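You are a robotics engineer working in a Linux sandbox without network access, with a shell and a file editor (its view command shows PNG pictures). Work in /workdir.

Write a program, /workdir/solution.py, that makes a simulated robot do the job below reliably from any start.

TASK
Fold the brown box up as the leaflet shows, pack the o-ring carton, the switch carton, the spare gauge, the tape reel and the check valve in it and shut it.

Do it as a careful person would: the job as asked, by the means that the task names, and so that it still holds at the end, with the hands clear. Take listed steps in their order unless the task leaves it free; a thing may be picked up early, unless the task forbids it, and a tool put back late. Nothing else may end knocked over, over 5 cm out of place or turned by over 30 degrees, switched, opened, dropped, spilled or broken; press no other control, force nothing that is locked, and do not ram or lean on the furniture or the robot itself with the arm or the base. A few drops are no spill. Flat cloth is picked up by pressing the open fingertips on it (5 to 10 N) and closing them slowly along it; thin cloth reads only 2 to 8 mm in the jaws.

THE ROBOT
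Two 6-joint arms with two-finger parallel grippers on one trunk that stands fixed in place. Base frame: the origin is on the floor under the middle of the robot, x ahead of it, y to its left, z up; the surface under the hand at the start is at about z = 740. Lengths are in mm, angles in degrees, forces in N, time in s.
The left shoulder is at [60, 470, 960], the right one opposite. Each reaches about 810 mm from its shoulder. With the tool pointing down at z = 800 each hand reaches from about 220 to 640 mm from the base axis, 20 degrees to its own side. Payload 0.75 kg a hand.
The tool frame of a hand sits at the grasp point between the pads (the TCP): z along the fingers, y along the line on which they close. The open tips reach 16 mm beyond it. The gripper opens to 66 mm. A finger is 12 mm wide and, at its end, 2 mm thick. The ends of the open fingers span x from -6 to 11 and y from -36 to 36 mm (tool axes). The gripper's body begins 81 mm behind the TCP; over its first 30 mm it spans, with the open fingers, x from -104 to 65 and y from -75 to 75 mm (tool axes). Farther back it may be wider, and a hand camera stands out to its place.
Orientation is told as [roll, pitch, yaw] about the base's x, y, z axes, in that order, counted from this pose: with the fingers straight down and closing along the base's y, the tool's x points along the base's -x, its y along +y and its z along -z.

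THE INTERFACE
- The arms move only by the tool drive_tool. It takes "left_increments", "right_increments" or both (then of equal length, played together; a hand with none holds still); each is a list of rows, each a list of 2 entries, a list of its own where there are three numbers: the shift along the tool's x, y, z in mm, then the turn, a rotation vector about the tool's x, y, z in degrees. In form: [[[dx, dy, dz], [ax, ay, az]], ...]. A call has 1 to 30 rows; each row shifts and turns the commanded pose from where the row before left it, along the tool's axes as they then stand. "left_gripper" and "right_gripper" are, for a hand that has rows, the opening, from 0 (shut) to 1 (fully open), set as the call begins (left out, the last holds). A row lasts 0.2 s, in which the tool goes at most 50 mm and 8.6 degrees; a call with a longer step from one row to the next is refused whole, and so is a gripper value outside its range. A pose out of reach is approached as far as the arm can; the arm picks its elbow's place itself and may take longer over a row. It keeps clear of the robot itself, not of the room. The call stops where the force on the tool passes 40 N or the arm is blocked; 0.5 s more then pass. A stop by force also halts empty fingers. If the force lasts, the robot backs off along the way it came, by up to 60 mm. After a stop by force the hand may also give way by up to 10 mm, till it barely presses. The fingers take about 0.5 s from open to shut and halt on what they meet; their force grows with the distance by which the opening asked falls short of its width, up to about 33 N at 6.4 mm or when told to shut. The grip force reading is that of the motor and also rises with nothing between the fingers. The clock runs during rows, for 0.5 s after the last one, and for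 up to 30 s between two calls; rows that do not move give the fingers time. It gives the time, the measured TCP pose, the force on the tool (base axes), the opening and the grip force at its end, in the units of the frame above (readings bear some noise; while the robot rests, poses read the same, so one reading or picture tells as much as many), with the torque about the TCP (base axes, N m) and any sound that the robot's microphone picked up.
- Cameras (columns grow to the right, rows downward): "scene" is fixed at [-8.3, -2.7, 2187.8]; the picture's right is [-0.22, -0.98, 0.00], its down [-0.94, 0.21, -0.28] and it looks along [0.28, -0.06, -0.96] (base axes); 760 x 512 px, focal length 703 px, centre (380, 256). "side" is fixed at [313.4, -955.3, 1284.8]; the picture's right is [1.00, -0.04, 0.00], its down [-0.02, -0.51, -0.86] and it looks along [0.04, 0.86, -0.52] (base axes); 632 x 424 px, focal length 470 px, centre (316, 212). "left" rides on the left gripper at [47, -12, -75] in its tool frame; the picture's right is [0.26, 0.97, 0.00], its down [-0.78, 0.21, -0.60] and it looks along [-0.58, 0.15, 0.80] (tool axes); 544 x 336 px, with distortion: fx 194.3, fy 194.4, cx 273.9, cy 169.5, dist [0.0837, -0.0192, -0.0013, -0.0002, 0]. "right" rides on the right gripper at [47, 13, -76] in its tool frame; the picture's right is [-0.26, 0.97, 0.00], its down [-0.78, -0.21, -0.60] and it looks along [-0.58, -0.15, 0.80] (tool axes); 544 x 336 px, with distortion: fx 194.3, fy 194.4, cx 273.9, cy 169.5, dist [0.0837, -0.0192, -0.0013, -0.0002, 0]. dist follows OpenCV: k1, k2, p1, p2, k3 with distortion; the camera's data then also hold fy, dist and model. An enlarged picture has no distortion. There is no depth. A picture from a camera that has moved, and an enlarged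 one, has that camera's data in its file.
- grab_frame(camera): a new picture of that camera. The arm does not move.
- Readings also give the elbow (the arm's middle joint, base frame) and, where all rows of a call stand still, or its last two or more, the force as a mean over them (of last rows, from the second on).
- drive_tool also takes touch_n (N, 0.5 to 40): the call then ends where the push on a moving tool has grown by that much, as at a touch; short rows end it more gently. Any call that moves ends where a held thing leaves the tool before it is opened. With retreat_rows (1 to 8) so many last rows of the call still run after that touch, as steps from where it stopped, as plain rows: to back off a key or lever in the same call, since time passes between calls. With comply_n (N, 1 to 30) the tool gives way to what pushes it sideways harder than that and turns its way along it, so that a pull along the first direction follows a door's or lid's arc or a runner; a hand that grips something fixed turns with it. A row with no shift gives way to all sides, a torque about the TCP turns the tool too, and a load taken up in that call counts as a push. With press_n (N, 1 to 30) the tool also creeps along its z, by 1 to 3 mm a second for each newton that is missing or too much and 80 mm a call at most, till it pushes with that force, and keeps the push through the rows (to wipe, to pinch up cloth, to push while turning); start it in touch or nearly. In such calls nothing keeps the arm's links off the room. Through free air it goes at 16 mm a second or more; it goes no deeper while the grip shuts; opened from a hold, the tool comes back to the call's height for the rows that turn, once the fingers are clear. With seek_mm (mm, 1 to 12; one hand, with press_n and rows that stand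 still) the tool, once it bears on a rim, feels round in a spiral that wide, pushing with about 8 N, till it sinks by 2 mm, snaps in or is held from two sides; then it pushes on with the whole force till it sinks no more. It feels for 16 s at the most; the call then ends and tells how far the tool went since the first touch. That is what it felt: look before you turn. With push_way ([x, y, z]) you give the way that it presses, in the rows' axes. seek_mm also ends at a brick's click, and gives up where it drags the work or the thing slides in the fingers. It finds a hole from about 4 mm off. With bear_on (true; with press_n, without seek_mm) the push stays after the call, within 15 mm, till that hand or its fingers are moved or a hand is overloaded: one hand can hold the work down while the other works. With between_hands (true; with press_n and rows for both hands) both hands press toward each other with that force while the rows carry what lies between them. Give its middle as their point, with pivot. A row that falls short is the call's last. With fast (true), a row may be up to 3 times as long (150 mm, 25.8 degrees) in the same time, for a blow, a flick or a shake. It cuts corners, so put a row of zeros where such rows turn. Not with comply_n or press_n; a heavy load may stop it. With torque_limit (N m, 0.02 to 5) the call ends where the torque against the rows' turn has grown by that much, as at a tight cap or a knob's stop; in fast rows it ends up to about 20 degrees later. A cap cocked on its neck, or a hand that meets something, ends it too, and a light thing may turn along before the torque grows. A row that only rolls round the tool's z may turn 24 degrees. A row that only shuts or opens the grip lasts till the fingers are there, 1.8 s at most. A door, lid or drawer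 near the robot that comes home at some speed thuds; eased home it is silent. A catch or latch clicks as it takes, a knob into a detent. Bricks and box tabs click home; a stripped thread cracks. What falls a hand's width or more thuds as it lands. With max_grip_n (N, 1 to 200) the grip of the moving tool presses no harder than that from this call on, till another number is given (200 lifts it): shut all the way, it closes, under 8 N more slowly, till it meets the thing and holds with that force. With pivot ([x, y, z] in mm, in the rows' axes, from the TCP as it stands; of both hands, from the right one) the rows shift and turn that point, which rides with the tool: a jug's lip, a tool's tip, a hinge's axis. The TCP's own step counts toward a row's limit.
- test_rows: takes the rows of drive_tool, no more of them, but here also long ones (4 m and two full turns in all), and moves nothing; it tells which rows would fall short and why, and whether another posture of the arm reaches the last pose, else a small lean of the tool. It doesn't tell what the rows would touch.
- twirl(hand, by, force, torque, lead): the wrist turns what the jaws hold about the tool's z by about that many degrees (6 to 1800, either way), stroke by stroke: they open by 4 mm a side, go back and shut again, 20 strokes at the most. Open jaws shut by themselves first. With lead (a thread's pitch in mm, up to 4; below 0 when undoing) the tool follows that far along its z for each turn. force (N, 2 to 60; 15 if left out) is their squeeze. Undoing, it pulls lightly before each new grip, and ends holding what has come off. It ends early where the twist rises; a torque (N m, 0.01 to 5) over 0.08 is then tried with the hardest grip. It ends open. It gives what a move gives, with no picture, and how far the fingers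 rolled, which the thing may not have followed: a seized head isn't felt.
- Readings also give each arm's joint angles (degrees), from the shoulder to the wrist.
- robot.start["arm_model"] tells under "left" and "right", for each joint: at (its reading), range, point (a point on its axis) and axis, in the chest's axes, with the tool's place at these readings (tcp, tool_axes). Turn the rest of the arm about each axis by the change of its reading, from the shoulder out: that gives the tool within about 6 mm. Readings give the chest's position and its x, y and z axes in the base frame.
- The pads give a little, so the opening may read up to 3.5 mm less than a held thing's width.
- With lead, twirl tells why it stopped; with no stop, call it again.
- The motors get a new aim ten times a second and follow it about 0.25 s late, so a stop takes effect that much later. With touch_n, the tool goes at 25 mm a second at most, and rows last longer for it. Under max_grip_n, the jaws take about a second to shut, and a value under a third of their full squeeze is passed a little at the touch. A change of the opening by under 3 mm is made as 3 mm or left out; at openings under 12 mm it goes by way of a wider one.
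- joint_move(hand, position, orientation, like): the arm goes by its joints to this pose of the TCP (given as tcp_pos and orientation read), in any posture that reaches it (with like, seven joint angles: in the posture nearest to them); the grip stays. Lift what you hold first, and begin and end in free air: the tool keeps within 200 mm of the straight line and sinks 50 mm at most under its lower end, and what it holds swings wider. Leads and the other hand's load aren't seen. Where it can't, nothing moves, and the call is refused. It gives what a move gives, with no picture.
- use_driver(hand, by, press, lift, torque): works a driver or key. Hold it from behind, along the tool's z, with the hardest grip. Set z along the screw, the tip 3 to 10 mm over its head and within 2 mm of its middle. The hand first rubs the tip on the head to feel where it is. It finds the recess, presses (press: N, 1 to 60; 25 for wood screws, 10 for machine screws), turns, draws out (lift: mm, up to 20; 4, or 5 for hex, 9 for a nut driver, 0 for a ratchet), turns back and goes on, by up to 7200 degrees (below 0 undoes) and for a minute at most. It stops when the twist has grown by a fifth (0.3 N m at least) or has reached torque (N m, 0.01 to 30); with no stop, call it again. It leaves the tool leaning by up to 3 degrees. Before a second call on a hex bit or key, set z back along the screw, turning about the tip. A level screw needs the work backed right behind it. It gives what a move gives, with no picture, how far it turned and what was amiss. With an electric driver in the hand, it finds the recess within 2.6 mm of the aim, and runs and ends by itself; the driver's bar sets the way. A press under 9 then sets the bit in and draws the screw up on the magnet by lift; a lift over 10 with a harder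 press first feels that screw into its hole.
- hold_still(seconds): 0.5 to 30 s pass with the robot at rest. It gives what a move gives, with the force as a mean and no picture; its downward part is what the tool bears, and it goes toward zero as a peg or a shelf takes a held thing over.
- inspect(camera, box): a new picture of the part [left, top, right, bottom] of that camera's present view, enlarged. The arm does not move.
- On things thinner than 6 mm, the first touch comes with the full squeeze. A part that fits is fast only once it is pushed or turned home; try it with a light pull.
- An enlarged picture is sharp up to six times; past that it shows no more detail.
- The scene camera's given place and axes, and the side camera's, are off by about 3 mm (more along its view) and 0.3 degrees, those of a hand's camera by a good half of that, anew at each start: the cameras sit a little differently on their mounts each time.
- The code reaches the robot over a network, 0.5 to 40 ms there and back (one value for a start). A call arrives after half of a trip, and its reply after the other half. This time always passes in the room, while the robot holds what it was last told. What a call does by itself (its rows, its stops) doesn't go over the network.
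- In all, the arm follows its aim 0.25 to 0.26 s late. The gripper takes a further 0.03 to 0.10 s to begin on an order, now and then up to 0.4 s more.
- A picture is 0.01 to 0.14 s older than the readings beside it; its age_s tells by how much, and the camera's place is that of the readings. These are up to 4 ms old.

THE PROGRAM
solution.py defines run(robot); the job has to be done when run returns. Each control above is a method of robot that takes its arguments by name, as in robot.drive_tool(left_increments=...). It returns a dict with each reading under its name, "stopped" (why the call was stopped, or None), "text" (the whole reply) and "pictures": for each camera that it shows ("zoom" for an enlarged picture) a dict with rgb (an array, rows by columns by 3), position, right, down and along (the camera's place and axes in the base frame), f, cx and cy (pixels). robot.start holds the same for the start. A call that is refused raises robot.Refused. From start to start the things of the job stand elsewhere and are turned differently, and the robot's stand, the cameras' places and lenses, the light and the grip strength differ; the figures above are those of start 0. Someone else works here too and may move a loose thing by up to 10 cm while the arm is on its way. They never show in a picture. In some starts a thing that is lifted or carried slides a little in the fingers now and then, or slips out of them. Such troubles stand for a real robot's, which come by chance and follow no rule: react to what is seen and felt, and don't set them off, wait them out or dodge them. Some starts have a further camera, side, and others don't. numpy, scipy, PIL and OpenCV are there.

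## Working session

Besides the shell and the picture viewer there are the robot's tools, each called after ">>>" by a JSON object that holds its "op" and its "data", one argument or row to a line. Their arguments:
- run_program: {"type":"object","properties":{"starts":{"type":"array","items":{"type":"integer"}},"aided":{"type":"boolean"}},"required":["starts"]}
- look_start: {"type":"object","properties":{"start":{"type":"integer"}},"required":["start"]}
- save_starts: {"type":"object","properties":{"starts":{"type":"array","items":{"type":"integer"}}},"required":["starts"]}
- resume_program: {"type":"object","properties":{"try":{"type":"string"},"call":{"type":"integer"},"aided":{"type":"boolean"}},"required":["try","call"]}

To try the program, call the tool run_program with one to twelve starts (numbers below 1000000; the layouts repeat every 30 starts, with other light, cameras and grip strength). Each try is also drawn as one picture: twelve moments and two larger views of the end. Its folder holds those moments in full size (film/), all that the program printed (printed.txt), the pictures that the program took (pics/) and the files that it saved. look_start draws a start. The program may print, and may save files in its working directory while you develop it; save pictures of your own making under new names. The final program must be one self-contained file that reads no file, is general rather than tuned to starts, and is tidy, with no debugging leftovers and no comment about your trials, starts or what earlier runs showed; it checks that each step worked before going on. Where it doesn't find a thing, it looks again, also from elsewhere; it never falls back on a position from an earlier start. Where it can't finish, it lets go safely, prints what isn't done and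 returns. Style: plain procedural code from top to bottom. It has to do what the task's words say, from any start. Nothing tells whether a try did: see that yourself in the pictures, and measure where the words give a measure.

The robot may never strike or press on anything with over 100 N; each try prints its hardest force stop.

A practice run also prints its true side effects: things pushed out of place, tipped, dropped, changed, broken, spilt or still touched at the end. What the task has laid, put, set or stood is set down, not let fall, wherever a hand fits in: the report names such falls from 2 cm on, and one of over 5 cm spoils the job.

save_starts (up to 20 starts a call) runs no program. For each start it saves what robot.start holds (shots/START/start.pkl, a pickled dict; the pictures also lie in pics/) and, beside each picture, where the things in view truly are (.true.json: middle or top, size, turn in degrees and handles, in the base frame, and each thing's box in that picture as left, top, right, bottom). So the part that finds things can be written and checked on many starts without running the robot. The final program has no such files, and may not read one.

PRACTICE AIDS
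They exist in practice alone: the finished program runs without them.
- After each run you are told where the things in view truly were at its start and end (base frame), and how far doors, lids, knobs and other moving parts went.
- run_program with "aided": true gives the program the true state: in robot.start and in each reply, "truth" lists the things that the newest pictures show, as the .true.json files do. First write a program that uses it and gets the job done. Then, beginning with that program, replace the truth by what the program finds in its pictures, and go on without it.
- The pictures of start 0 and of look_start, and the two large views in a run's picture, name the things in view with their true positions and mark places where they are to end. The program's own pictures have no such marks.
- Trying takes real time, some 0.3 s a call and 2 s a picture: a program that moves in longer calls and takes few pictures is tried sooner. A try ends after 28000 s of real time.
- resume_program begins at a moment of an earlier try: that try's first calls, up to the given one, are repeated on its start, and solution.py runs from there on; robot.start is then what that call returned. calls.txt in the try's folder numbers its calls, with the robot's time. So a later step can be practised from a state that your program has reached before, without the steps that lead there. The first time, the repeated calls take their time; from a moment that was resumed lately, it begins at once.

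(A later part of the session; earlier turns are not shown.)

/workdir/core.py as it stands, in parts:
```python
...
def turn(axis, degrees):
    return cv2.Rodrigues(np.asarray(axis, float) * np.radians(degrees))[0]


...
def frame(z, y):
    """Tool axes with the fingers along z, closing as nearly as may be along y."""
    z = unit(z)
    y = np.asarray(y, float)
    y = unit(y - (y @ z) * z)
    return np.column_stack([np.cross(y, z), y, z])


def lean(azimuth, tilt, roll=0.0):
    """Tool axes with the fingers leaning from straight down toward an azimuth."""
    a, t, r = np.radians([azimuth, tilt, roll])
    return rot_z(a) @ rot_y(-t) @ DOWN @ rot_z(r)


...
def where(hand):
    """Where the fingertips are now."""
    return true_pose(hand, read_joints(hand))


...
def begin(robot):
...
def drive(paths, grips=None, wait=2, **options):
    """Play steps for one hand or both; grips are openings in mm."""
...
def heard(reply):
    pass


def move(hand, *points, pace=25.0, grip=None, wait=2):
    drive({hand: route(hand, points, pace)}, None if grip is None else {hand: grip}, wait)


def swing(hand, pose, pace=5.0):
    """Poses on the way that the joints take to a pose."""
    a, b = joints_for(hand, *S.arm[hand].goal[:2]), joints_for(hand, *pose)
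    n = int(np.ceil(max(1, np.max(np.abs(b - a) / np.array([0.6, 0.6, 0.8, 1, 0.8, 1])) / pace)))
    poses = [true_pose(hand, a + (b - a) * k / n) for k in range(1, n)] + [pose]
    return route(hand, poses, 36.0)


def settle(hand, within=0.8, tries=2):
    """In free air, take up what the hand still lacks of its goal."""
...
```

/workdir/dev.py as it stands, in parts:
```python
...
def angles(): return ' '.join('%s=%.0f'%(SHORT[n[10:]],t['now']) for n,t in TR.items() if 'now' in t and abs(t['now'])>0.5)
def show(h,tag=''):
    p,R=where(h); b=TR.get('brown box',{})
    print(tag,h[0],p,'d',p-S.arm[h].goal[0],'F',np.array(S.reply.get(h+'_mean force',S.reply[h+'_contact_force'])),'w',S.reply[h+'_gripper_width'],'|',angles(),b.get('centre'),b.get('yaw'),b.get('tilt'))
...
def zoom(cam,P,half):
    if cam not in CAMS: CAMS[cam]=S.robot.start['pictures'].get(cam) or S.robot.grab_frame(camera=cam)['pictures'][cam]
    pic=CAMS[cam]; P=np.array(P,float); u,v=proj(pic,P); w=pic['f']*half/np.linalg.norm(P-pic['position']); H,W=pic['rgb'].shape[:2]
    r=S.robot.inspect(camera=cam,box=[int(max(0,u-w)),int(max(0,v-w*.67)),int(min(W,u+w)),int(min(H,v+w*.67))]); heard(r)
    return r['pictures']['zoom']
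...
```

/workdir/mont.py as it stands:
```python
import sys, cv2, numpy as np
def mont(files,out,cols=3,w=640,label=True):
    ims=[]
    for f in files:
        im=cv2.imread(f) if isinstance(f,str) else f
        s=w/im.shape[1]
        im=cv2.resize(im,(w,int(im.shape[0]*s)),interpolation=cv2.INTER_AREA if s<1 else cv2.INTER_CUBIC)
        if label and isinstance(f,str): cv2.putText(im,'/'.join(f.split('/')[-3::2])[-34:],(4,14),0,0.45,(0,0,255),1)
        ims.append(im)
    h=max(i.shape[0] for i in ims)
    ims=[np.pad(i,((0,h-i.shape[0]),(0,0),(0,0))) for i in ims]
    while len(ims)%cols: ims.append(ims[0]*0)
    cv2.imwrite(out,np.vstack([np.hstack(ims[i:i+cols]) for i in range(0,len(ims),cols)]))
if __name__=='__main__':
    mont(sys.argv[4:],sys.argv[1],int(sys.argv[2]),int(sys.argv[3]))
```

>>> {"op": "run_program", "data": {
  "starts": [11],
  "aided": true
}}

```text
start 11: the program ran to its end; ended at 34 s after 20 calls; force stops 0; side effects: spares box is still touched; picture: runs/017_start11/film.png
truly, at the start (base frame, mm): brown box middle [451.0, 29.0, 741.0], turned 180.0 degrees; o-ring carton middle [356.0, 317.0, 750.0], turned 5.0 degrees; brown box inside top [451.0, 27.0, 743.0], turned 180.0 degrees; switch carton middle [476.0, -413.0, 750.0], turned 175.0 degrees; spare gauge middle [365.0, -374.0, 751.0], turned -156.0 degrees; tape reel middle [500.0, 465.0, 748.0], turned 98.0 degrees; check valve middle [576.0, -376.0, 750.0], turned -162.0 degrees; brown box right front ear middle [324.0, 142.0, 741.0], turned to -0.0 degrees (shut 90.0, open 0.0); brown box right side middle [323.0, 29.0, 741.0], turned to 0.0 degrees (shut 90.0, open 0.0); brown box front wall middle [452.0, 142.0, 741.0], turned to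 -0.0 degrees (shut 90.0, open 0.0); brown box right back ear middle [323.0, -83.0, 741.0], turned to 0.0 degrees (shut 90.0, open 0.0); brown box right lid wing middle [333.0, -195.0, 741.0], turned to 0.0 degrees (shut 90.0, open 0.0); brown box wall top middle [452.0, 172.0, 741.0], turned to -0.0 degrees (shut 90.0, open 0.0); brown box inner wall middle [452.0, 201.0, 741.0], turned to -0.0 degrees (shut 90.0, open 0.0); brown box back wall middle [451.0, -85.0, 741.0], turned to -0.0 degrees (shut 90.0, open 0.0); brown box lid middle [450.0, -193.0, 741.0], turned to 0.0 degrees (shut 90.0, open 0.0)
truly, at the end (base frame, mm): brown box middle [463.0, 25.0, 741.0], turned -169.0 degrees; o-ring carton middle [356.0, 317.0, 750.0], turned 5.0 degrees; brown box inside top [463.0, 24.0, 743.0], turned -169.0 degrees; switch carton middle [476.0, -413.0, 750.0], turned 175.0 degrees; spare gauge middle [365.0, -374.0, 751.0], turned -156.0 degrees; tape reel middle [500.0, 465.0, 748.0], turned 98.0 degrees; check valve middle [576.0, -376.0, 750.0], turned -162.0 degrees; brown box front wall middle [441.0, 137.0, 742.0], turned to 0.2 degrees (shut 90.0, open 0.0); brown box right side middle [337.0, 1.0, 742.0], turned to 0.4 degrees (shut 90.0, open 0.0); brown box wall top middle [435.0, 166.0, 742.0], turned to -0.0 degrees (shut 90.0, open 0.0); brown box right back ear middle [359.0, -110.0, 742.0], turned to 0.5 degrees (shut 90.0, open 0.0); brown box inner wall middle [430.0, 195.0, 742.0], turned to -0.0 degrees (shut 90.0, open 0.0); brown box left front ear middle [567.0, 161.0, 742.0], turned to 0.1 degrees (shut 90.0, open 0.0); brown box left side middle [589.0, 50.0, 742.0], turned to 0.3 degrees (shut 90.0, open 0.0); brown box right front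 ear middle [315.0, 111.0, 742.0], turned to 0.4 degrees (shut 90.0, open 0.0); brown box back wall middle [485.0, -86.0, 741.0], turned to 0.0 degrees (shut 90.0, open 0.0)
truly, parts that move: brown box right front ear turns from 90 (shut) to 0 (open) degrees: -0 at the start, -0 to 0.4 on the way, 0.4 at the end; brown box right side turns from 90 (shut) to 0 (open) degrees: 0 at the start, 0 to 0.4 on the way, 0.4 at the end; brown box front wall turns from 90 (shut) to 0 (open) degrees: -0 at the start, -0 to 0.2 on the way, 0.2 at the end; brown box right back ear turns from 90 (shut) to 0 (open) degrees: 0 at the start, 0 to 0.5 on the way, 0.5 at the end; brown box right lid wing turns from 90 (shut) to 0 (open) degrees: 0 at the start, 0 to 0 on the way, 0 at the end; brown box wall top turns from 90 (shut) to 0 (open) degrees: -0 at the start, -0 to -0 on the way, -0 at the end; brown box inner wall turns from 90 (shut) to 0 (open) degrees: -0 at the start, -0 to -0 on the way, -0 at the end; brown box back wall turns from 90 (shut) to 0 (open) degrees: -0 at the start, -0 to -0 on the way, 0 at the end
 l [469.   87.8 745.4] d [-1.   2.8 -2.6] F [ 2.  -4.5 17. ] w 0.0 |  [451.0, 29.0, 741.0] 180.0 0
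 r [321.8 -11.4 752.9] d [-1.  -0.3 -0.7] F [ 0.6  1.4 -1.1] w 65.9 |  [451.0, 30.0, 741.0] 180.0 0
touch r [321.8 -12.1 743.5] d [-1.  -1.   3.9] F [-5.3 -7.5 11.4] w 65.9 |  [451.0, 30.0, 741.0] 180.0 0
 r [335.7 -15.6 745.3] d [ 5.  -4.5  1.7] F [-17.9  -3.8   5.2] w 66.2 |  [455.0, 32.0, 741.0] -178.0 0
       l [468.5  90.4 745.2] d [-1.5  5.4 -2.8] F [13.6  4.  17.7] w 0.0 |  [455.0, 32.0, 741.0] -178.0 0
 r [402.7 -51.9 770. ] d [ 59.9 -36.3  -0. ] F [-0.1 -0.4 -2.1] w 65.9 |  [461.0, 28.0, 741.0] -169.0 0
       l [459.1  85.6 745.2] d [-10.9   0.6  -2.8] F [ 7.   4.4 19.1] w 0.0 |  [461.0, 28.0, 741.0] -169.0 0
 r [402.6 -48.2 780.4] d [ 40.3 -32.6  -9. ] F [-3.  -3.3  1.1] w 65.9 |  [460.0, 27.0, 741.0] -169.0 0
       l [458.1  84.4 745.8] d [-11.9  -0.6  -2.2] F [ 0.8  5.9 14. ] w 0.0 |  [460.0, 27.0, 741.0] -169.0 0
 r [339.1 -15.4 794.2] d [0.3 0.2 0.6] F [ 2.3  3.9 -1.3] w 65.9 |  [463.0, 25.0, 741.0] -169.0 0
       l [460.8  83.8 745.6] d [-9.2 -1.2 -2.4] F [-5.8  0.9 13.1] w 0.0 |  [463.0, 25.0, 741.0] -169.0 0
 r [329.6 -17.  774.2] d [ 0.8 -1.3  0.6] F [1.  0.6 1.3] w 65.9 |  [463.0, 25.0, 741.0] -169.0 0
       l [461.   83.7 745.6] d [-9.  -1.3 -2.4] F [-5.5  1.2 12. ] w 0.0 |  [463.0, 25.0, 741.0] -169.0 0
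```

```bash
cd /workdir; cat > solution.py <<'E'
for f in ('core','dev'): exec(open(f'/workdir/{f}.py').read())
def run(robot):
    begin(robot); L,Rt='left','right'
    drive({L:swing(L,(np.array([330,500,1000.]),lean(0,10)))})
    R=frame([0.06,0.25,-1],[-1,0,0]); P=np.array([321,-20,742.]); FZ=np.array([0,0,-18.])
    drive({Rt:swing(Rt,(P+[0,0,60],R))},{Rt:66}); move(Rt,P+[0,0,12]); settle(Rt); show(Rt)
    move(Rt,P,(P,None,FZ),pace=4); show(Rt); zoom('side',[330,-20,760.],70)
    drive({Rt:[S.arm[Rt].goal]*6},{Rt:40},max_grip_n=10); show(Rt); print(S.reply['right_grasp_force']); zoom('side',[330,-20,760.],70)
    p0=where(Rt)[0]; p0[2]=P[2]; piv=p0-R[:,1]*S.reply['right_gripper_width']/2
    def rot(a):
        T=turn([0,1,0],a); return (piv+T@(p0-piv),T@R,FZ)
    a0=0
    for a1 in (12,24,36,48):
        move(Rt,*[rot(a) for a in range(a0+4,a1+1,4)],pace=6); a0=a1; zoom('side',[330,-20,770.],70); show(Rt); print(S.reply['right_grasp_force'])
    g=S.arm[Rt].goal
    move(Rt,(g[0],None,np.zeros(3)),grip=66,pace=5); move(Rt,g[0]+[10,0,60],pace=8); zoom('side',[330,-20,770.],70); show(Rt)
E
```

```text
(no output)
```

>>> {"op": "run_program", "data": {
  "starts": [11],
  "aided": true
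}}

```text
start 11: the program crashed; ended at 28 s after 19 calls; force stops 1, the hardest at 51 N; side effects: none; picture: runs/018_start11/film.png
truly, at the start (base frame, mm): brown box middle [451.0, 29.0, 741.0], turned 180.0 degrees; o-ring carton middle [356.0, 317.0, 750.0], turned 5.0 degrees; brown box inside top [451.0, 27.0, 743.0], turned 180.0 degrees; switch carton middle [476.0, -413.0, 750.0], turned 175.0 degrees; spare gauge middle [365.0, -374.0, 751.0], turned -156.0 degrees; tape reel middle [500.0, 465.0, 748.0], turned 98.0 degrees; check valve middle [576.0, -376.0, 750.0], turned -162.0 degrees; brown box right front ear middle [324.0, 142.0, 741.0], turned to -0.0 degrees (shut 90.0, open 0.0); brown box right side middle [323.0, 29.0, 741.0], turned to 0.0 degrees (shut 90.0, open 0.0); brown box front wall middle [452.0, 142.0, 741.0], turned to -0.0 degrees (shut 90.0, open 0.0); brown box right back ear middle [323.0, -83.0, 741.0], turned to 0.0 degrees (shut 90.0, open 0.0); brown box right lid wing middle [333.0, -195.0, 741.0], turned to 0.0 degrees (shut 90.0, open 0.0); brown box wall top middle [452.0, 172.0, 741.0], turned to -0.0 degrees (shut 90.0, open 0.0); brown box inner wall middle [452.0, 201.0, 741.0], turned to -0.0 degrees (shut 90.0, open 0.0); brown box back wall middle [451.0, -85.0, 741.0], turned to -0.0 degrees (shut 90.0, open 0.0); brown box lid middle [450.0, -193.0, 741.0], turned to 0.0 degrees (shut 90.0, open 0.0)
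truly, at the end (base frame, mm): brown box middle [450.0, 30.0, 741.0], turned -180.0 degrees; o-ring carton middle [356.0, 317.0, 750.0], turned 5.0 degrees; brown box inside top [450.0, 28.0, 743.0], turned -180.0 degrees; switch carton middle [476.0, -413.0, 750.0], turned 175.0 degrees; spare gauge middle [365.0, -374.0, 751.0], turned -156.0 degrees; tape reel middle [500.0, 465.0, 748.0], turned 98.0 degrees; check valve middle [576.0, -376.0, 750.0], turned -162.0 degrees; brown box right side middle [322.0, 30.0, 742.0], turned to 0.0 degrees (shut 90.0, open 0.0); brown box right back ear middle [323.0, -83.0, 742.0], turned to 1.3 degrees (shut 90.0, open 0.0); brown box back wall middle [451.0, -83.0, 742.0], turned to 0.1 degrees (shut 90.0, open 0.0); brown box right front ear middle [322.0, 142.0, 742.0], turned to 0.4 degrees (shut 90.0, open 0.0); brown box right lid wing middle [333.0, -195.0, 742.0], turned to 0.0 degrees (shut 90.0, open 0.0); brown box front wall middle [450.0, 143.0, 742.0], turned to 0.8 degrees (shut 90.0, open 0.0); brown box lid middle [451.0, -191.0, 742.0], turned to -0.1 degrees (shut 90.0, open 0.0); brown box wall top middle [450.0, 173.0, 742.0], turned to 0.0 degrees (shut 90.0, open 0.0); brown box inner wall middle [450.0, 202.0, 743.0], turned to -0.0 degrees (shut 90.0, open 0.0)
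truly, parts that move: brown box right front ear turns from 90 (shut) to 0 (open) degrees: -0 at the start, -0 to 0.4 on the way, 0.4 at the end; brown box right side turns from 90 (shut) to 0 (open) degrees: 0 at the start, 0 to 0 on the way, 0 at the end; brown box front wall turns from 90 (shut) to 0 (open) degrees: -0 at the start, -0 to 0.8 on the way, 0.8 at the end; brown box right back ear turns from 90 (shut) to 0 (open) degrees: 0 at the start, 0 to 1.3 on the way, 1.3 at the end; brown box right lid wing turns from 90 (shut) to 0 (open) degrees: 0 at the start, 0 to 0 on the way, 0 at the end; brown box wall top turns from 90 (shut) to 0 (open) degrees: -0 at the start, -0 to -0 on the way, 0 at the end; brown box inner wall turns from 90 (shut) to 0 (open) degrees: -0 at the start, -0 to -0 on the way, -0 at the end; brown box back wall turns from 90 (shut) to 0 (open) degrees: -0 at the start, -0 to 0.1 on the way, 0.1 at the end
 r [320.5 -20.  753.7] d [-0.5  0.  -0.3] F [ 1.4  2.3 -0.4] w 65.9 |  [451.0, 29.0, 741.0] 180.0 0
 r [319.3 -21.4 741.7] d [-1.7 -1.4 -0.3] F [ 2.   3.5 19.9] w 65.3 |  [451.0, 29.0, 741.0] 180.0 0
 r [308.4 -21.3 740.5] d [-12.6  -1.3  -1.5] F [-3.2 -1.3 24.9] w 43.2 |  [444.0, 30.0, 741.0] 180.0 0
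8.8
 r [308.2 -25.2 743.8] d [-0.4 -3.9 -2.7] F [-4.  -1.9 20.1] w 39.7 |  [443.0, 27.0, 741.0] -180.0 0
0.0
 r [309.6 -26.2 747.4] d [-0.2 -4.9 -3.5] F [-7.2 -1.8 23.8] w 38.9 |  [443.0, 27.0, 741.0] -180.0 0
0.0
 r [311.5 -26.4 750.3] d [-0.3 -5.1 -4.6] F [-10.3  -3.1  29.1] w 37.5 |  [443.0, 27.0, 741.0] -180.0 0
0.1
 r [314.4 -26.1 752.9] d [-0.2 -4.8 -5.5] F [-12.3  -4.   33.8] w 36.5 | RBE=1 [443.0, 27.0, 741.0] -180.0 0
0.0
  !! stops so far: 1, the hardest at 51 N
  !! stopped in row 2 (right hand): the force on the tool passed its limit at 51 N (the readings are from after the stop); the commanded pose is now the measured one
Traceback (most recent call last):
  File "solution.py", line 16, in run
    move(Rt,(g[0],None,np.zeros(3)),grip=66,pace=5); move(Rt,g[0]+[10,0,60],pace=8); zoom('side',[330,-20,770.],70); show(Rt)
    ~~~~^^^^^^^^^^^^^^^^^^^^^^^^^^^^^^^^^^^^^^^^^^^
  File "<string>", line 194, in move
  File "<string>", line 186, in drive
<run_path>.Trouble: .0]
chest position: [-0.0, 0.1, 960.1]
chest axes: [[1.0, 0.0, 0.0], [0.0, 1.0, 0.0], [0.0, 0.0, 1.0]]
stops so far: 1, the hardest at 51 N
stopped in row 2 (right hand): the force on the tool passed its limit at 51 N (the readings are from after the stop); the commanded pose is now the measured one
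```

```bash
cd /workdir; python3 mont.py v/a.png 3 600 runs/018_start11/pics/*zoom.png
```

```text
(no output)
```

View /workdir/v/a.png

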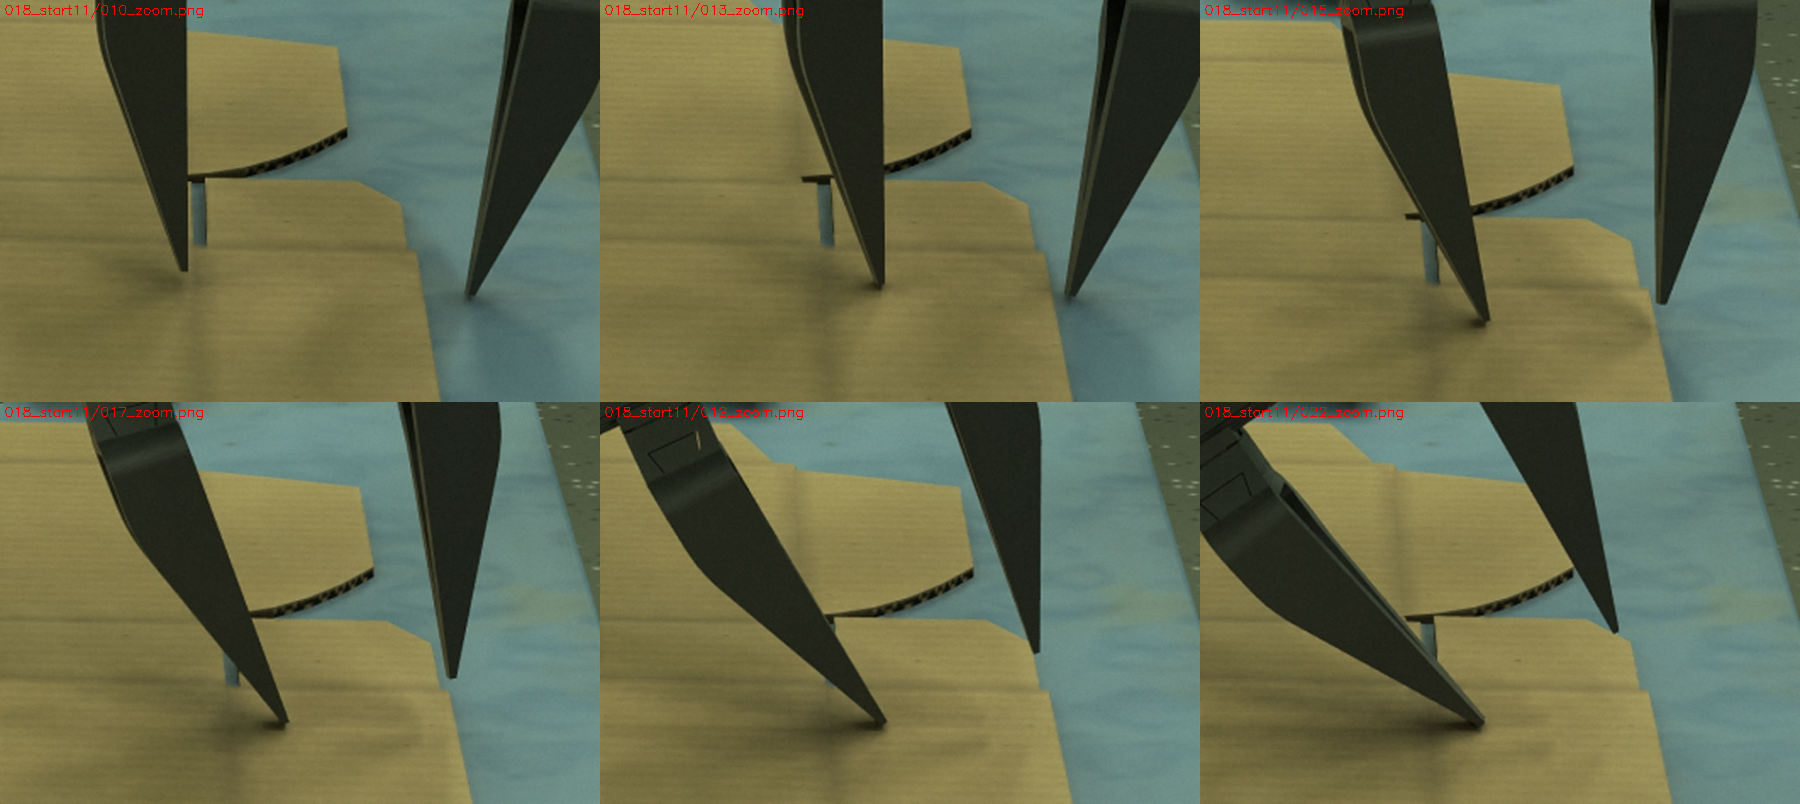

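```bash
cd /workdir; cat > solution.py <<'E'
for f in ('core','dev'): exec(open(f'/workdir/{f}.py').read())
def run(robot):
    begin(robot); L,Rt='left','right'
    drive({L:swing(L,(np.array([330,500,1000.]),lean(0,10)))})
    R=frame([-0.01,0.25,-1],[-1,0,0]); P=np.array([325,-20,742.]); FZ=np.array([0,0,-18.])
    drive({Rt:swing(Rt,(P+[0,0,60],R))},{Rt:66}); move(Rt,P+[0,0,12]); settle(Rt); show(Rt)
    move(Rt,P,(P,None,FZ),pace=4); show(Rt); zoom('side',[330,-20,760.],70)
    drive({Rt:[S.arm[Rt].goal]*6},{Rt:40},max_grip_n=10); show(Rt); print(S.reply['right_grasp_force']); zoom('side',[330,-20,760.],70)
    p0=where(Rt)[0]; p0[2]=P[2]; piv=p0-R[:,1]*S.reply['right_gripper_width']/2
    def rot(a):
        T=turn([0,1,0],a); return (piv+T@(p0-piv),T@R,FZ*(1-a/100))
    a0=0
    for a1 in (12,24,36,48):
        move(Rt,*[rot(a) for a in range(a0+4,a1+1,4)],pace=6); a0=a1; zoom('side',[330,-20,770.],70); show(Rt); print(S.reply['right_grasp_force'])
    g=S.arm[Rt].goal
    move(Rt,(g[0],None,np.zeros(3)),pace=5);move(Rt,g[0]+[0,0,3],grip=66,pace=5); move(Rt,g[0]+[10,0,60],pace=8); zoom('side',[330,-20,770.],70); show(Rt)
E
```

```text
(no output)
```

>>> {"op": "run_program", "data": {
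  "starts": [11],
  "aided": true
}}

```text
start 11: the program ran to its end; ended at 37 s after 23 calls; force stops 0; side effects: none; picture: runs/019_start11/film.png
truly, at the start (base frame, mm): brown box middle [451.0, 29.0, 741.0], turned 180.0 degrees; o-ring carton middle [356.0, 317.0, 750.0], turned 5.0 degrees; brown box inside top [451.0, 27.0, 743.0], turned 180.0 degrees; switch carton middle [476.0, -413.0, 750.0], turned 175.0 degrees; spare gauge middle [365.0, -374.0, 751.0], turned -156.0 degrees; tape reel middle [500.0, 465.0, 748.0], turned 98.0 degrees; check valve middle [576.0, -376.0, 750.0], turned -162.0 degrees; brown box right front ear middle [324.0, 142.0, 741.0], turned to -0.0 degrees (shut 90.0, open 0.0); brown box right side middle [323.0, 29.0, 741.0], turned to 0.0 degrees (shut 90.0, open 0.0); brown box front wall middle [452.0, 142.0, 741.0], turned to -0.0 degrees (shut 90.0, open 0.0); brown box right back ear middle [323.0, -83.0, 741.0], turned to 0.0 degrees (shut 90.0, open 0.0); brown box right lid wing middle [333.0, -195.0, 741.0], turned to 0.0 degrees (shut 90.0, open 0.0); brown box wall top middle [452.0, 172.0, 741.0], turned to -0.0 degrees (shut 90.0, open 0.0); brown box inner wall middle [452.0, 201.0, 741.0], turned to -0.0 degrees (shut 90.0, open 0.0); brown box back wall middle [451.0, -85.0, 741.0], turned to -0.0 degrees (shut 90.0, open 0.0); brown box lid middle [450.0, -193.0, 741.0], turned to 0.0 degrees (shut 90.0, open 0.0)
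truly, at the end (base frame, mm): brown box middle [448.0, 25.0, 741.0], turned -180.0 degrees; o-ring carton middle [356.0, 317.0, 750.0], turned 5.0 degrees; brown box inside top [448.0, 23.0, 743.0], turned -180.0 degrees; switch carton middle [476.0, -413.0, 750.0], turned 175.0 degrees; spare gauge middle [365.0, -374.0, 751.0], turned -156.0 degrees; tape reel middle [500.0, 465.0, 748.0], turned 98.0 degrees; check valve middle [576.0, -376.0, 750.0], turned -162.0 degrees; brown box right side middle [320.0, 25.0, 742.0], turned to 0.1 degrees (shut 90.0, open 0.0); brown box right back ear middle [320.0, -88.0, 742.0], turned to 0.1 degrees (shut 90.0, open 0.0); brown box back wall middle [449.0, -88.0, 742.0], turned to 0.0 degrees (shut 90.0, open 0.0); brown box right front ear middle [320.0, 137.0, 742.0], turned to -0.0 degrees (shut 90.0, open 0.0); brown box right lid wing middle [331.0, -200.0, 742.0], turned to 0.0 degrees (shut 90.0, open 0.0); brown box front wall middle [448.0, 138.0, 742.0], turned to 0.3 degrees (shut 90.0, open 0.0); brown box lid middle [449.0, -196.0, 742.0], turned to -0.0 degrees (shut 90.0, open 0.0); brown box wall top middle [448.0, 168.0, 742.0], turned to -0.0 degrees (shut 90.0, open 0.0); brown box left side middle [577.0, 25.0, 741.0], turned to -0.0 degrees (shut 90.0, open 0.0)
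truly, parts that move: brown box right front ear turns from 90 (shut) to 0 (open) degrees: -0 at the start, -0 to -0 on the way, -0 at the end; brown box right side turns from 90 (shut) to 0 (open) degrees: 0 at the start, 0 to 0.3 on the way, 0.1 at the end; brown box front wall turns from 90 (shut) to 0 (open) degrees: -0 at the start, -0 to 0.3 on the way, 0.3 at the end; brown box right back ear turns from 90 (shut) to 0 (open) degrees: 0 at the start, 0 to 0.1 on the way, 0.1 at the end; brown box right lid wing turns from 90 (shut) to 0 (open) degrees: 0 at the start, 0 to 0 on the way, 0 at the end; brown box wall top turns from 90 (shut) to 0 (open) degrees: -0 at the start, -0 to -0 on the way, -0 at the end; brown box inner wall turns from 90 (shut) to 0 (open) degrees: -0 at the start, -0 to -0 on the way, -0 at the end; brown box back wall turns from 90 (shut) to 0 (open) degrees: -0 at the start, -0 to 0.1 on the way, 0 at the end
 r [322.9 -20.2 753.4] d [-2.1 -0.2 -0.6] F [-2.2 -2.6  0.9] w 65.9 |  [451.0, 29.0, 741.0] 180.0 0
 r [323.6 -21.6 741.2] d [-1.4 -1.6 -0.8] F [-2.3  1.9 20.1] w 65.9 |  [452.0, 29.0, 741.0] 180.0 0
 r [326.2 -22.  741. ] d [ 1.2 -2.  -1. ] F [-0.1  2.1 18.5] w 59.1 |  [451.0, 28.0, 741.0] 180.0 0
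8.6
 r [332.5 -23.9 745.2] d [ 5.6 -1.8 -2.9] F [-1.9  2.1 16.8] w 42.7 |  [449.0, 27.0, 741.0] 180.0 0
0.4
 r [334.9 -24.9 749. ] d [ 6.  -2.9 -5. ] F [-1.7  3.  16.8] w 39.7 |  [449.0, 26.0, 741.0] 180.0 0
0.0
 r [337.1 -24.8 752.9] d [ 5.1 -2.7 -6.4] F [-2.6  2.7 16.4] w 39.2 |  [449.0, 26.0, 741.0] 180.0 0
0.0
 r [339.6 -24.6 755.9] d [ 3.4 -2.5 -7.9] F [-2.9  2.3 15.5] w 38.9 |  [449.0, 26.0, 741.0] 180.0 0
0.2
 r [341.1 -24.4 821.8] d [-5.1 -2.4 -2. ] F [-0.4  0.1 -2.1] w 65.9 |  [448.0, 25.0, 741.0] -180.0 0
```

```bash
cd /workdir; python3 mont.py v/a.png 3 600 runs/019_start11/pics/*zoom.png
```

```text
(no output)
```

View /workdir/v/a.png

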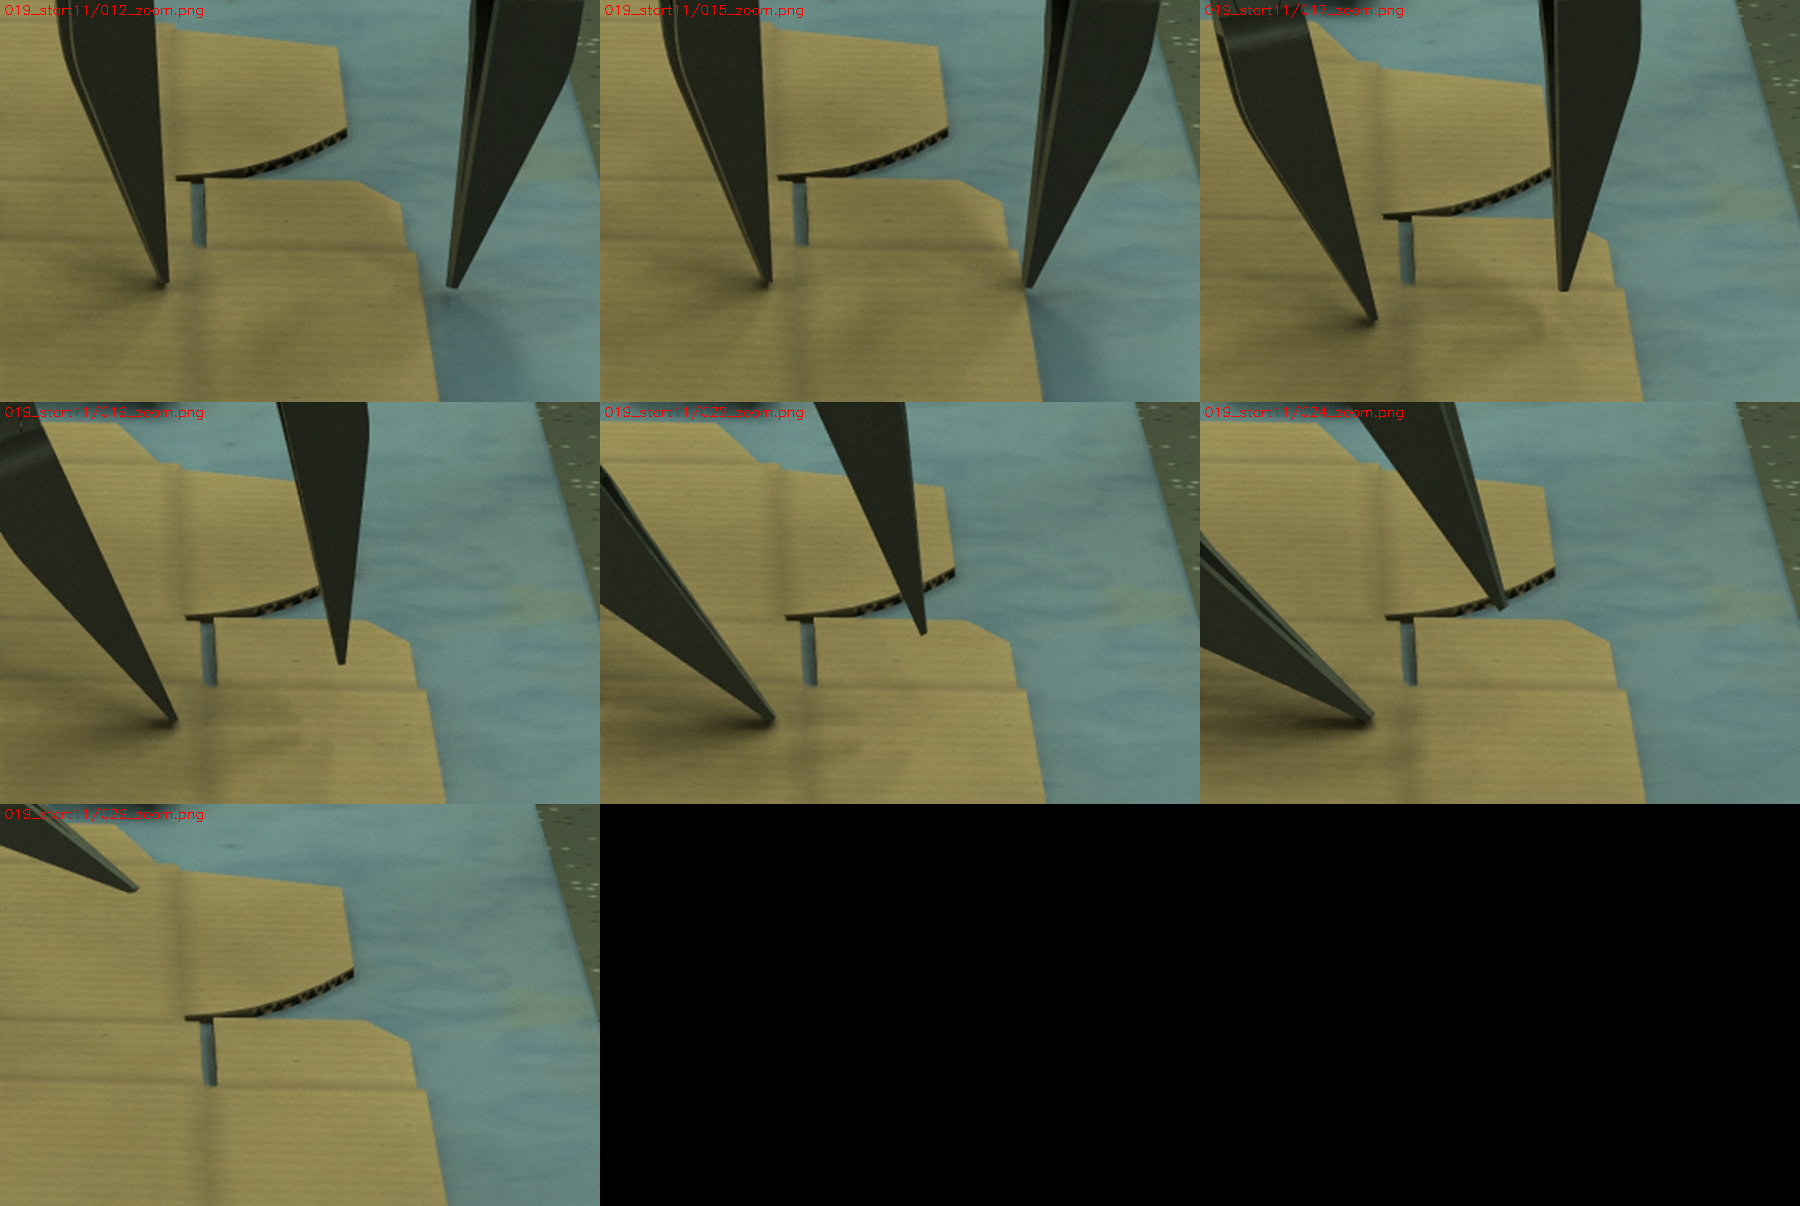

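```bash
cd /workdir; sed -i 's/frame(\[-0.01,0.25,-1\]/frame([0.035,0.1,-1]/; s/P=np.array(\[325,-20,742.\])/P=np.array([325,-35,742.])/; s/max_grip_n=10/max_grip_n=14/' solution.py; sed -i 's/print(S.reply\[.right_grasp_force.\])/print(S.reply["right_grasp_force"],S.reply["right_moment"])/g' solution.py
```

```text
(no output)
```

>>> {"op": "run_program", "data": {
  "starts": [11],
  "aided": true
}}

```text
start 11: the program crashed; ended at 29 s after 17 calls; force stops 0; side effects: spares box is still touched; spares box right side is still touched; picture: runs/020_start11/film.png
truly, at the start (base frame, mm): brown box middle [451.0, 29.0, 741.0], turned 180.0 degrees; o-ring carton middle [356.0, 317.0, 750.0], turned 5.0 degrees; brown box inside top [451.0, 27.0, 743.0], turned 180.0 degrees; switch carton middle [476.0, -413.0, 750.0], turned 175.0 degrees; spare gauge middle [365.0, -374.0, 751.0], turned -156.0 degrees; tape reel middle [500.0, 465.0, 748.0], turned 98.0 degrees; check valve middle [576.0, -376.0, 750.0], turned -162.0 degrees; brown box right front ear middle [324.0, 142.0, 741.0], turned to -0.0 degrees (shut 90.0, open 0.0); brown box right side middle [323.0, 29.0, 741.0], turned to 0.0 degrees (shut 90.0, open 0.0); brown box front wall middle [452.0, 142.0, 741.0], turned to -0.0 degrees (shut 90.0, open 0.0); brown box right back ear middle [323.0, -83.0, 741.0], turned to 0.0 degrees (shut 90.0, open 0.0); brown box right lid wing middle [333.0, -195.0, 741.0], turned to 0.0 degrees (shut 90.0, open 0.0); brown box wall top middle [452.0, 172.0, 741.0], turned to -0.0 degrees (shut 90.0, open 0.0); brown box inner wall middle [452.0, 201.0, 741.0], turned to -0.0 degrees (shut 90.0, open 0.0); brown box back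 wall middle [451.0, -85.0, 741.0], turned to -0.0 degrees (shut 90.0, open 0.0); brown box lid middle [450.0, -193.0, 741.0], turned to 0.0 degrees (shut 90.0, open 0.0)
truly, at the end (base frame, mm): brown box middle [451.0, 30.0, 741.0], turned -179.0 degrees; o-ring carton middle [356.0, 317.0, 750.0], turned 5.0 degrees; brown box inside top [451.0, 28.0, 743.0], turned -179.0 degrees; switch carton middle [476.0, -413.0, 750.0], turned 175.0 degrees; spare gauge middle [365.0, -374.0, 751.0], turned -156.0 degrees; tape reel middle [500.0, 465.0, 748.0], turned 98.0 degrees; check valve middle [576.0, -376.0, 750.0], turned -162.0 degrees; brown box right back ear middle [331.0, -84.0, 759.0], turned to 0.1 degrees (shut 90.0, open 0.0); brown box right side middle [329.0, 29.0, 759.0], turned to 41.9 degrees (shut 90.0, open 0.0); brown box back wall middle [452.0, -83.0, 742.0], turned to 0.3 degrees (shut 90.0, open 0.0); brown box right lid wing middle [335.0, -196.0, 742.0], turned to 0.0 degrees (shut 90.0, open 0.0); brown box right front ear middle [328.0, 141.0, 759.0], turned to -0.0 degrees (shut 90.0, open 0.0); brown box lid middle [453.0, -191.0, 742.0], turned to -0.3 degrees (shut 90.0, open 0.0); brown box front wall middle [450.0, 143.0, 742.0], turned to 0.1 degrees (shut 90.0, open 0.0); brown box wall top middle [449.0, 173.0, 742.0], turned to -0.0 degrees (shut 90.0, open 0.0); brown box left back ear middle [580.0, -81.0, 742.0], turned to 0.1 degrees (shut 90.0, open 0.0)
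truly, parts that move: brown box right front ear turns from 90 (shut) to 0 (open) degrees: -0 at the start, -0 to -0 on the way, -0 at the end; brown box right side turns from 90 (shut) to 0 (open) degrees: 0 at the start, 0 to 41.9 on the way, 41.9 at the end; brown box front wall turns from 90 (shut) to 0 (open) degrees: -0 at the start, -0 to 0.3 on the way, 0.1 at the end; brown box right back ear turns from 90 (shut) to 0 (open) degrees: 0 at the start, 0 to 0.1 on the way, 0.1 at the end; brown box right lid wing turns from 90 (shut) to 0 (open) degrees: 0 at the start, 0 to 0 on the way, 0 at the end; brown box wall top turns from 90 (shut) to 0 (open) degrees: -0 at the start, -0 to -0 on the way, -0 at the end; brown box inner wall turns from 90 (shut) to 0 (open) degrees: -0 at the start, -0 to -0 on the way, -0 at the end; brown box back wall turns from 90 (shut) to 0 (open) degrees: -0 at the start, -0 to 0.3 on the way, 0.3 at the end
 r [325.3 -34.9 754. ] d [0.3 0.1 0. ] F [0.4 1.1 1.2] w 65.9 |  [451.0, 29.0, 741.0] 180.0 0
 r [324.7 -36.8 740.2] d [-0.3 -1.8 -1.8] F [ 0.8  0.6 17.9] w 65.9 |  [451.0, 29.0, 741.0] 180.0 0
 r [325.9 -37.6 740.2] d [ 0.9 -2.6 -1.8] F [ 1.3  1.5 18.5] w 59.4 |  [449.0, 28.0, 741.0] 180.0 0
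11.7 [-0.01, -0.48, -0.08]
 r [326.2 -37.8 746.1] d [-0.2 -0.2 -2.1] F [-4.7 -1.4 17.9] w 58.9 | RS=12 [449.0, 29.0, 741.0] -179.0 0
12.4 [-0.17, -0.55, -0.39]
 r [326.9 -38.3 751.1] d [-1.2 -0.6 -3.1] F [-7.1 -1.5 18.9] w 56.4 | RS=24 [448.0, 30.0, 741.0] -179.0 0
11.1 [-0.21, -0.5, -0.27]
 r [328.1 -38.9 755.8] d [-2.9 -1.2 -3.8] F [-8.7 -3.4 20.6] w 52.1 | RS=35 [449.0, 30.0, 741.0] -179.0 0
10.4 [-0.1, -0.32, 0.0]
  !! right hand out of reach, approached as far as the arm can: row 3 (row 3: joint 2 at its end (1 is at the shoulder); short by 3.0 mm and 3.0 degrees)
Traceback (most recent call last):
  File "solution.py", line 14, in run
    move(Rt,*[rot(a) for a in range(a0+4,a1+1,4)],pace=6); a0=a1; zoom('side',[330,-20,770.],70); show(Rt); print(S.reply["right_grasp_force"],S.reply["right_moment"])
    ~~~~^^^^^^^^^^^^^^^^^^^^^^^^^^^^^^^^^^^^^^^^^^^^^^^^^
  File "<string>", line 194, in move
  File "<string>", line 186, in drive
<run_path>.Trouble: each, approached as far as the arm can: row 3 (row 3: joint 2 at its end (1 is at the shoulder); short by 3.0 mm and 3.0 degrees)
right joints allow a turn about the tool's z of: [220.0, -130.0]
chest position: [-0.3, 0.1, 960.1]
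chest axes: [[1.0, 0.0, 0.0003], [0.0, 1.0, 0.0], [-0.0003, 0.0, 1.0]]
```

```bash
cd /workdir; python3 mont.py v/a.png 4 450 runs/020_start11/pics/*zoom.png
```

```text
(no output)
```

View /workdir/v/a.png

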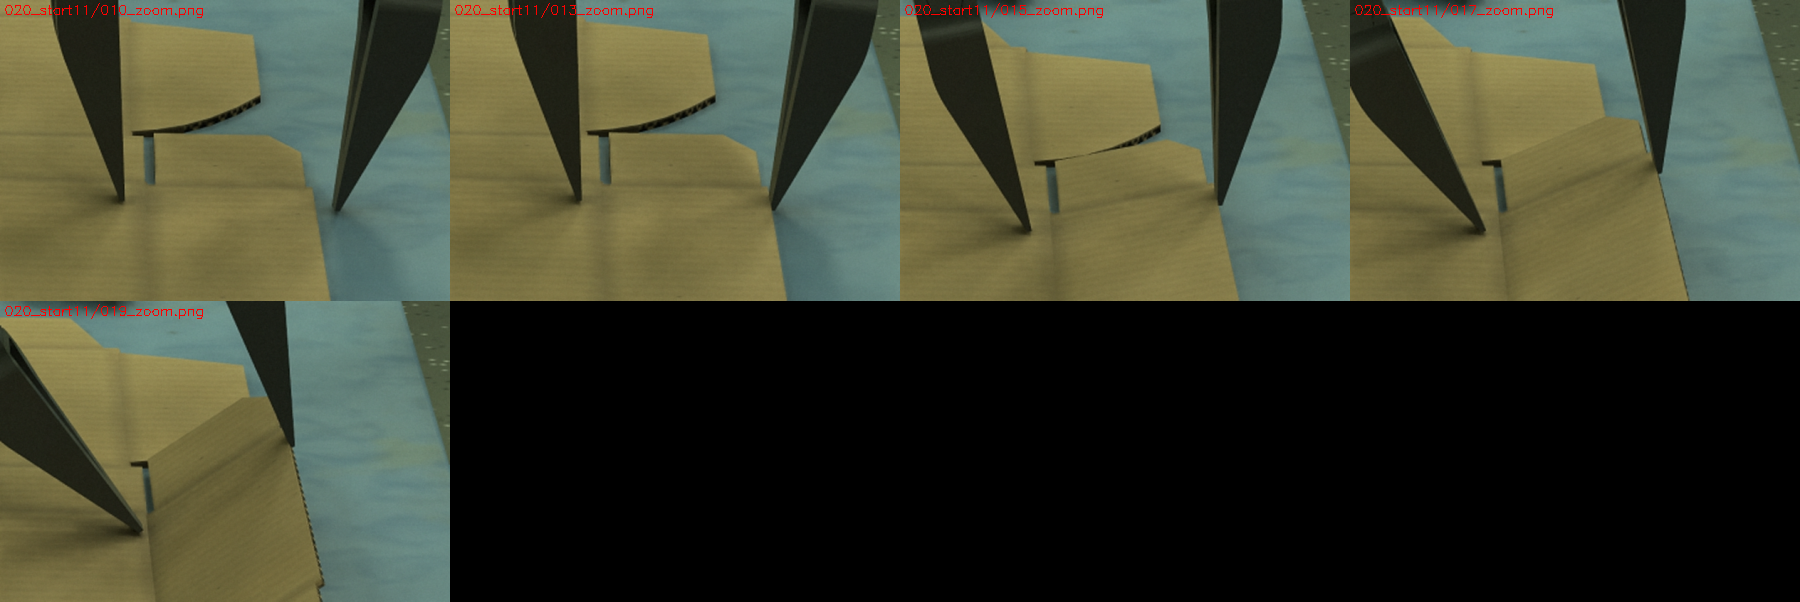

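```bash
cd /workdir
cat runs/020_start11/calls.txt; python3 -c "
import pickle
s=pickle.load(open('shots/11/start.pkl','rb'))
for j in s['arm_model']['right']['joints']: print(j)
" 2>&1 | head -20
cat > solution.py <<'E'
for f in ('core','dev'): exec(open(f'/workdir/{f}.py').read())
def run(robot):
    S.robot,S.reply,S.arm=robot,robot.start,{}
    r=robot.drive_tool(right_increments=[[[0,0,0],[0,0,0]]]*3,right_gripper=1.0); heard(r)
    for k in range(3):
        zoom('side',[330,-20,770.],70); print(angles()); 
        if k==0: robot.drive_tool(right_increments=[[[0,0,-10],[0,0,0]]]*3)
        else: robot.hold_still(seconds=20)
E
```

```text
1 0.8 s joint_move
2 1.6 s joint_move
3 6.5 s drive_tool
4 10.8 s drive_tool
5 12.1 s drive_tool
6 13.2 s drive_tool
7 16.4 s drive_tool
8 16.4 s inspect
9 23.3 s drive_tool
10 23.3 s inspect
11 24.8 s drive_tool
12 24.8 s inspect
13 26.3 s drive_tool
14 26.3 s inspect
15 27.9 s drive_tool
16 27.9 s inspect
17 29.0 s drive_tool
Traceback (most recent call last):
  File "<string>", line 4, in <module>
    for j in s['arm_model']['right']['joints']: print(j)
             ~~~~~~~~~~~~~~~~~~~~~~~^^^^^^^^^^
KeyError: 'joints'
```

>>> {"op": "resume_program", "data": {
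  "try": "020_start11",
  "call": 17,
  "aided": true
}}

```text
start 11: the program ran to its end; ended at 72 s after 8 calls; force stops 0; side effects: spares box is still touched; picture: runs/021_start11/film.png
truly, at the start (base frame, mm): brown box middle [451.0, 29.0, 741.0], turned 180.0 degrees; o-ring carton middle [356.0, 317.0, 750.0], turned 5.0 degrees; brown box inside top [451.0, 27.0, 743.0], turned 180.0 degrees; switch carton middle [476.0, -413.0, 750.0], turned 175.0 degrees; spare gauge middle [365.0, -374.0, 751.0], turned -156.0 degrees; tape reel middle [500.0, 465.0, 748.0], turned 98.0 degrees; check valve middle [576.0, -376.0, 750.0], turned -162.0 degrees; brown box right front ear middle [324.0, 142.0, 741.0], turned to -0.0 degrees (shut 90.0, open 0.0); brown box right side middle [323.0, 29.0, 741.0], turned to 0.0 degrees (shut 90.0, open 0.0); brown box front wall middle [452.0, 142.0, 741.0], turned to -0.0 degrees (shut 90.0, open 0.0); brown box right back ear middle [323.0, -83.0, 741.0], turned to 0.0 degrees (shut 90.0, open 0.0); brown box right lid wing middle [333.0, -195.0, 741.0], turned to 0.0 degrees (shut 90.0, open 0.0); brown box wall top middle [452.0, 172.0, 741.0], turned to -0.0 degrees (shut 90.0, open 0.0); brown box inner wall middle [452.0, 201.0, 741.0], turned to -0.0 degrees (shut 90.0, open 0.0); brown box back wall middle [451.0, -85.0, 741.0], turned to -0.0 degrees (shut 90.0, open 0.0); brown box lid middle [450.0, -193.0, 741.0], turned to 0.0 degrees (shut 90.0, open 0.0)
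truly, at the end (base frame, mm): brown box middle [464.0, 29.0, 741.0], turned -179.0 degrees; o-ring carton middle [356.0, 317.0, 750.0], turned 5.0 degrees; brown box inside top [464.0, 27.0, 743.0], turned -179.0 degrees; switch carton middle [476.0, -413.0, 750.0], turned 175.0 degrees; spare gauge middle [365.0, -374.0, 751.0], turned -156.0 degrees; tape reel middle [500.0, 465.0, 748.0], turned 98.0 degrees; check valve middle [576.0, -376.0, 750.0], turned -162.0 degrees; brown box right back ear middle [339.0, -86.0, 748.0], turned to 0.1 degrees (shut 90.0, open 0.0); brown box right side middle [337.0, 26.0, 748.0], turned to 15.3 degrees (shut 90.0, open 0.0); brown box back wall middle [466.0, -85.0, 741.0], turned to 0.1 degrees (shut 90.0, open 0.0); brown box right lid wing middle [350.0, -198.0, 741.0], turned to 0.0 degrees (shut 90.0, open 0.0); brown box right front ear middle [335.0, 139.0, 748.0], turned to -0.0 degrees (shut 90.0, open 0.0); brown box lid middle [468.0, -193.0, 742.0], turned to -0.1 degrees (shut 90.0, open 0.0); brown box front wall middle [462.0, 142.0, 742.0], turned to 0.2 degrees (shut 90.0, open 0.0); brown box wall top middle [461.0, 172.0, 742.0], turned to -0.0 degrees (shut 90.0, open 0.0); brown box left back ear middle [594.0, -82.0, 742.0], turned to 0.1 degrees (shut 90.0, open 0.0)
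truly, parts that move: brown box right front ear turns from 90 (shut) to 0 (open) degrees: -0 at the start, -0 to -0 on the way, -0 at the end; brown box right side turns from 90 (shut) to 0 (open) degrees: 0 at the start, 0 to 41.9 on the way, 15.3 at the end; brown box front wall turns from 90 (shut) to 0 (open) degrees: -0 at the start, -0 to 0.4 on the way, 0.2 at the end; brown box right back ear turns from 90 (shut) to 0 (open) degrees: 0 at the start, 0 to 0.1 on the way, 0.1 at the end; brown box right lid wing turns from 90 (shut) to 0 (open) degrees: 0 at the start, 0 to 0 on the way, 0 at the end; brown box wall top turns from 90 (shut) to 0 (open) degrees: -0 at the start, -0 to -0 on the way, -0 at the end; brown box inner wall turns from 90 (shut) to 0 (open) degrees: -0 at the start, -0 to -0 on the way, -0 at the end; brown box back wall turns from 90 (shut) to 0 (open) degrees: -0 at the start, -0 to 0.3 on the way, 0.1 at the end
RS=15
RS=15
RS=15
```

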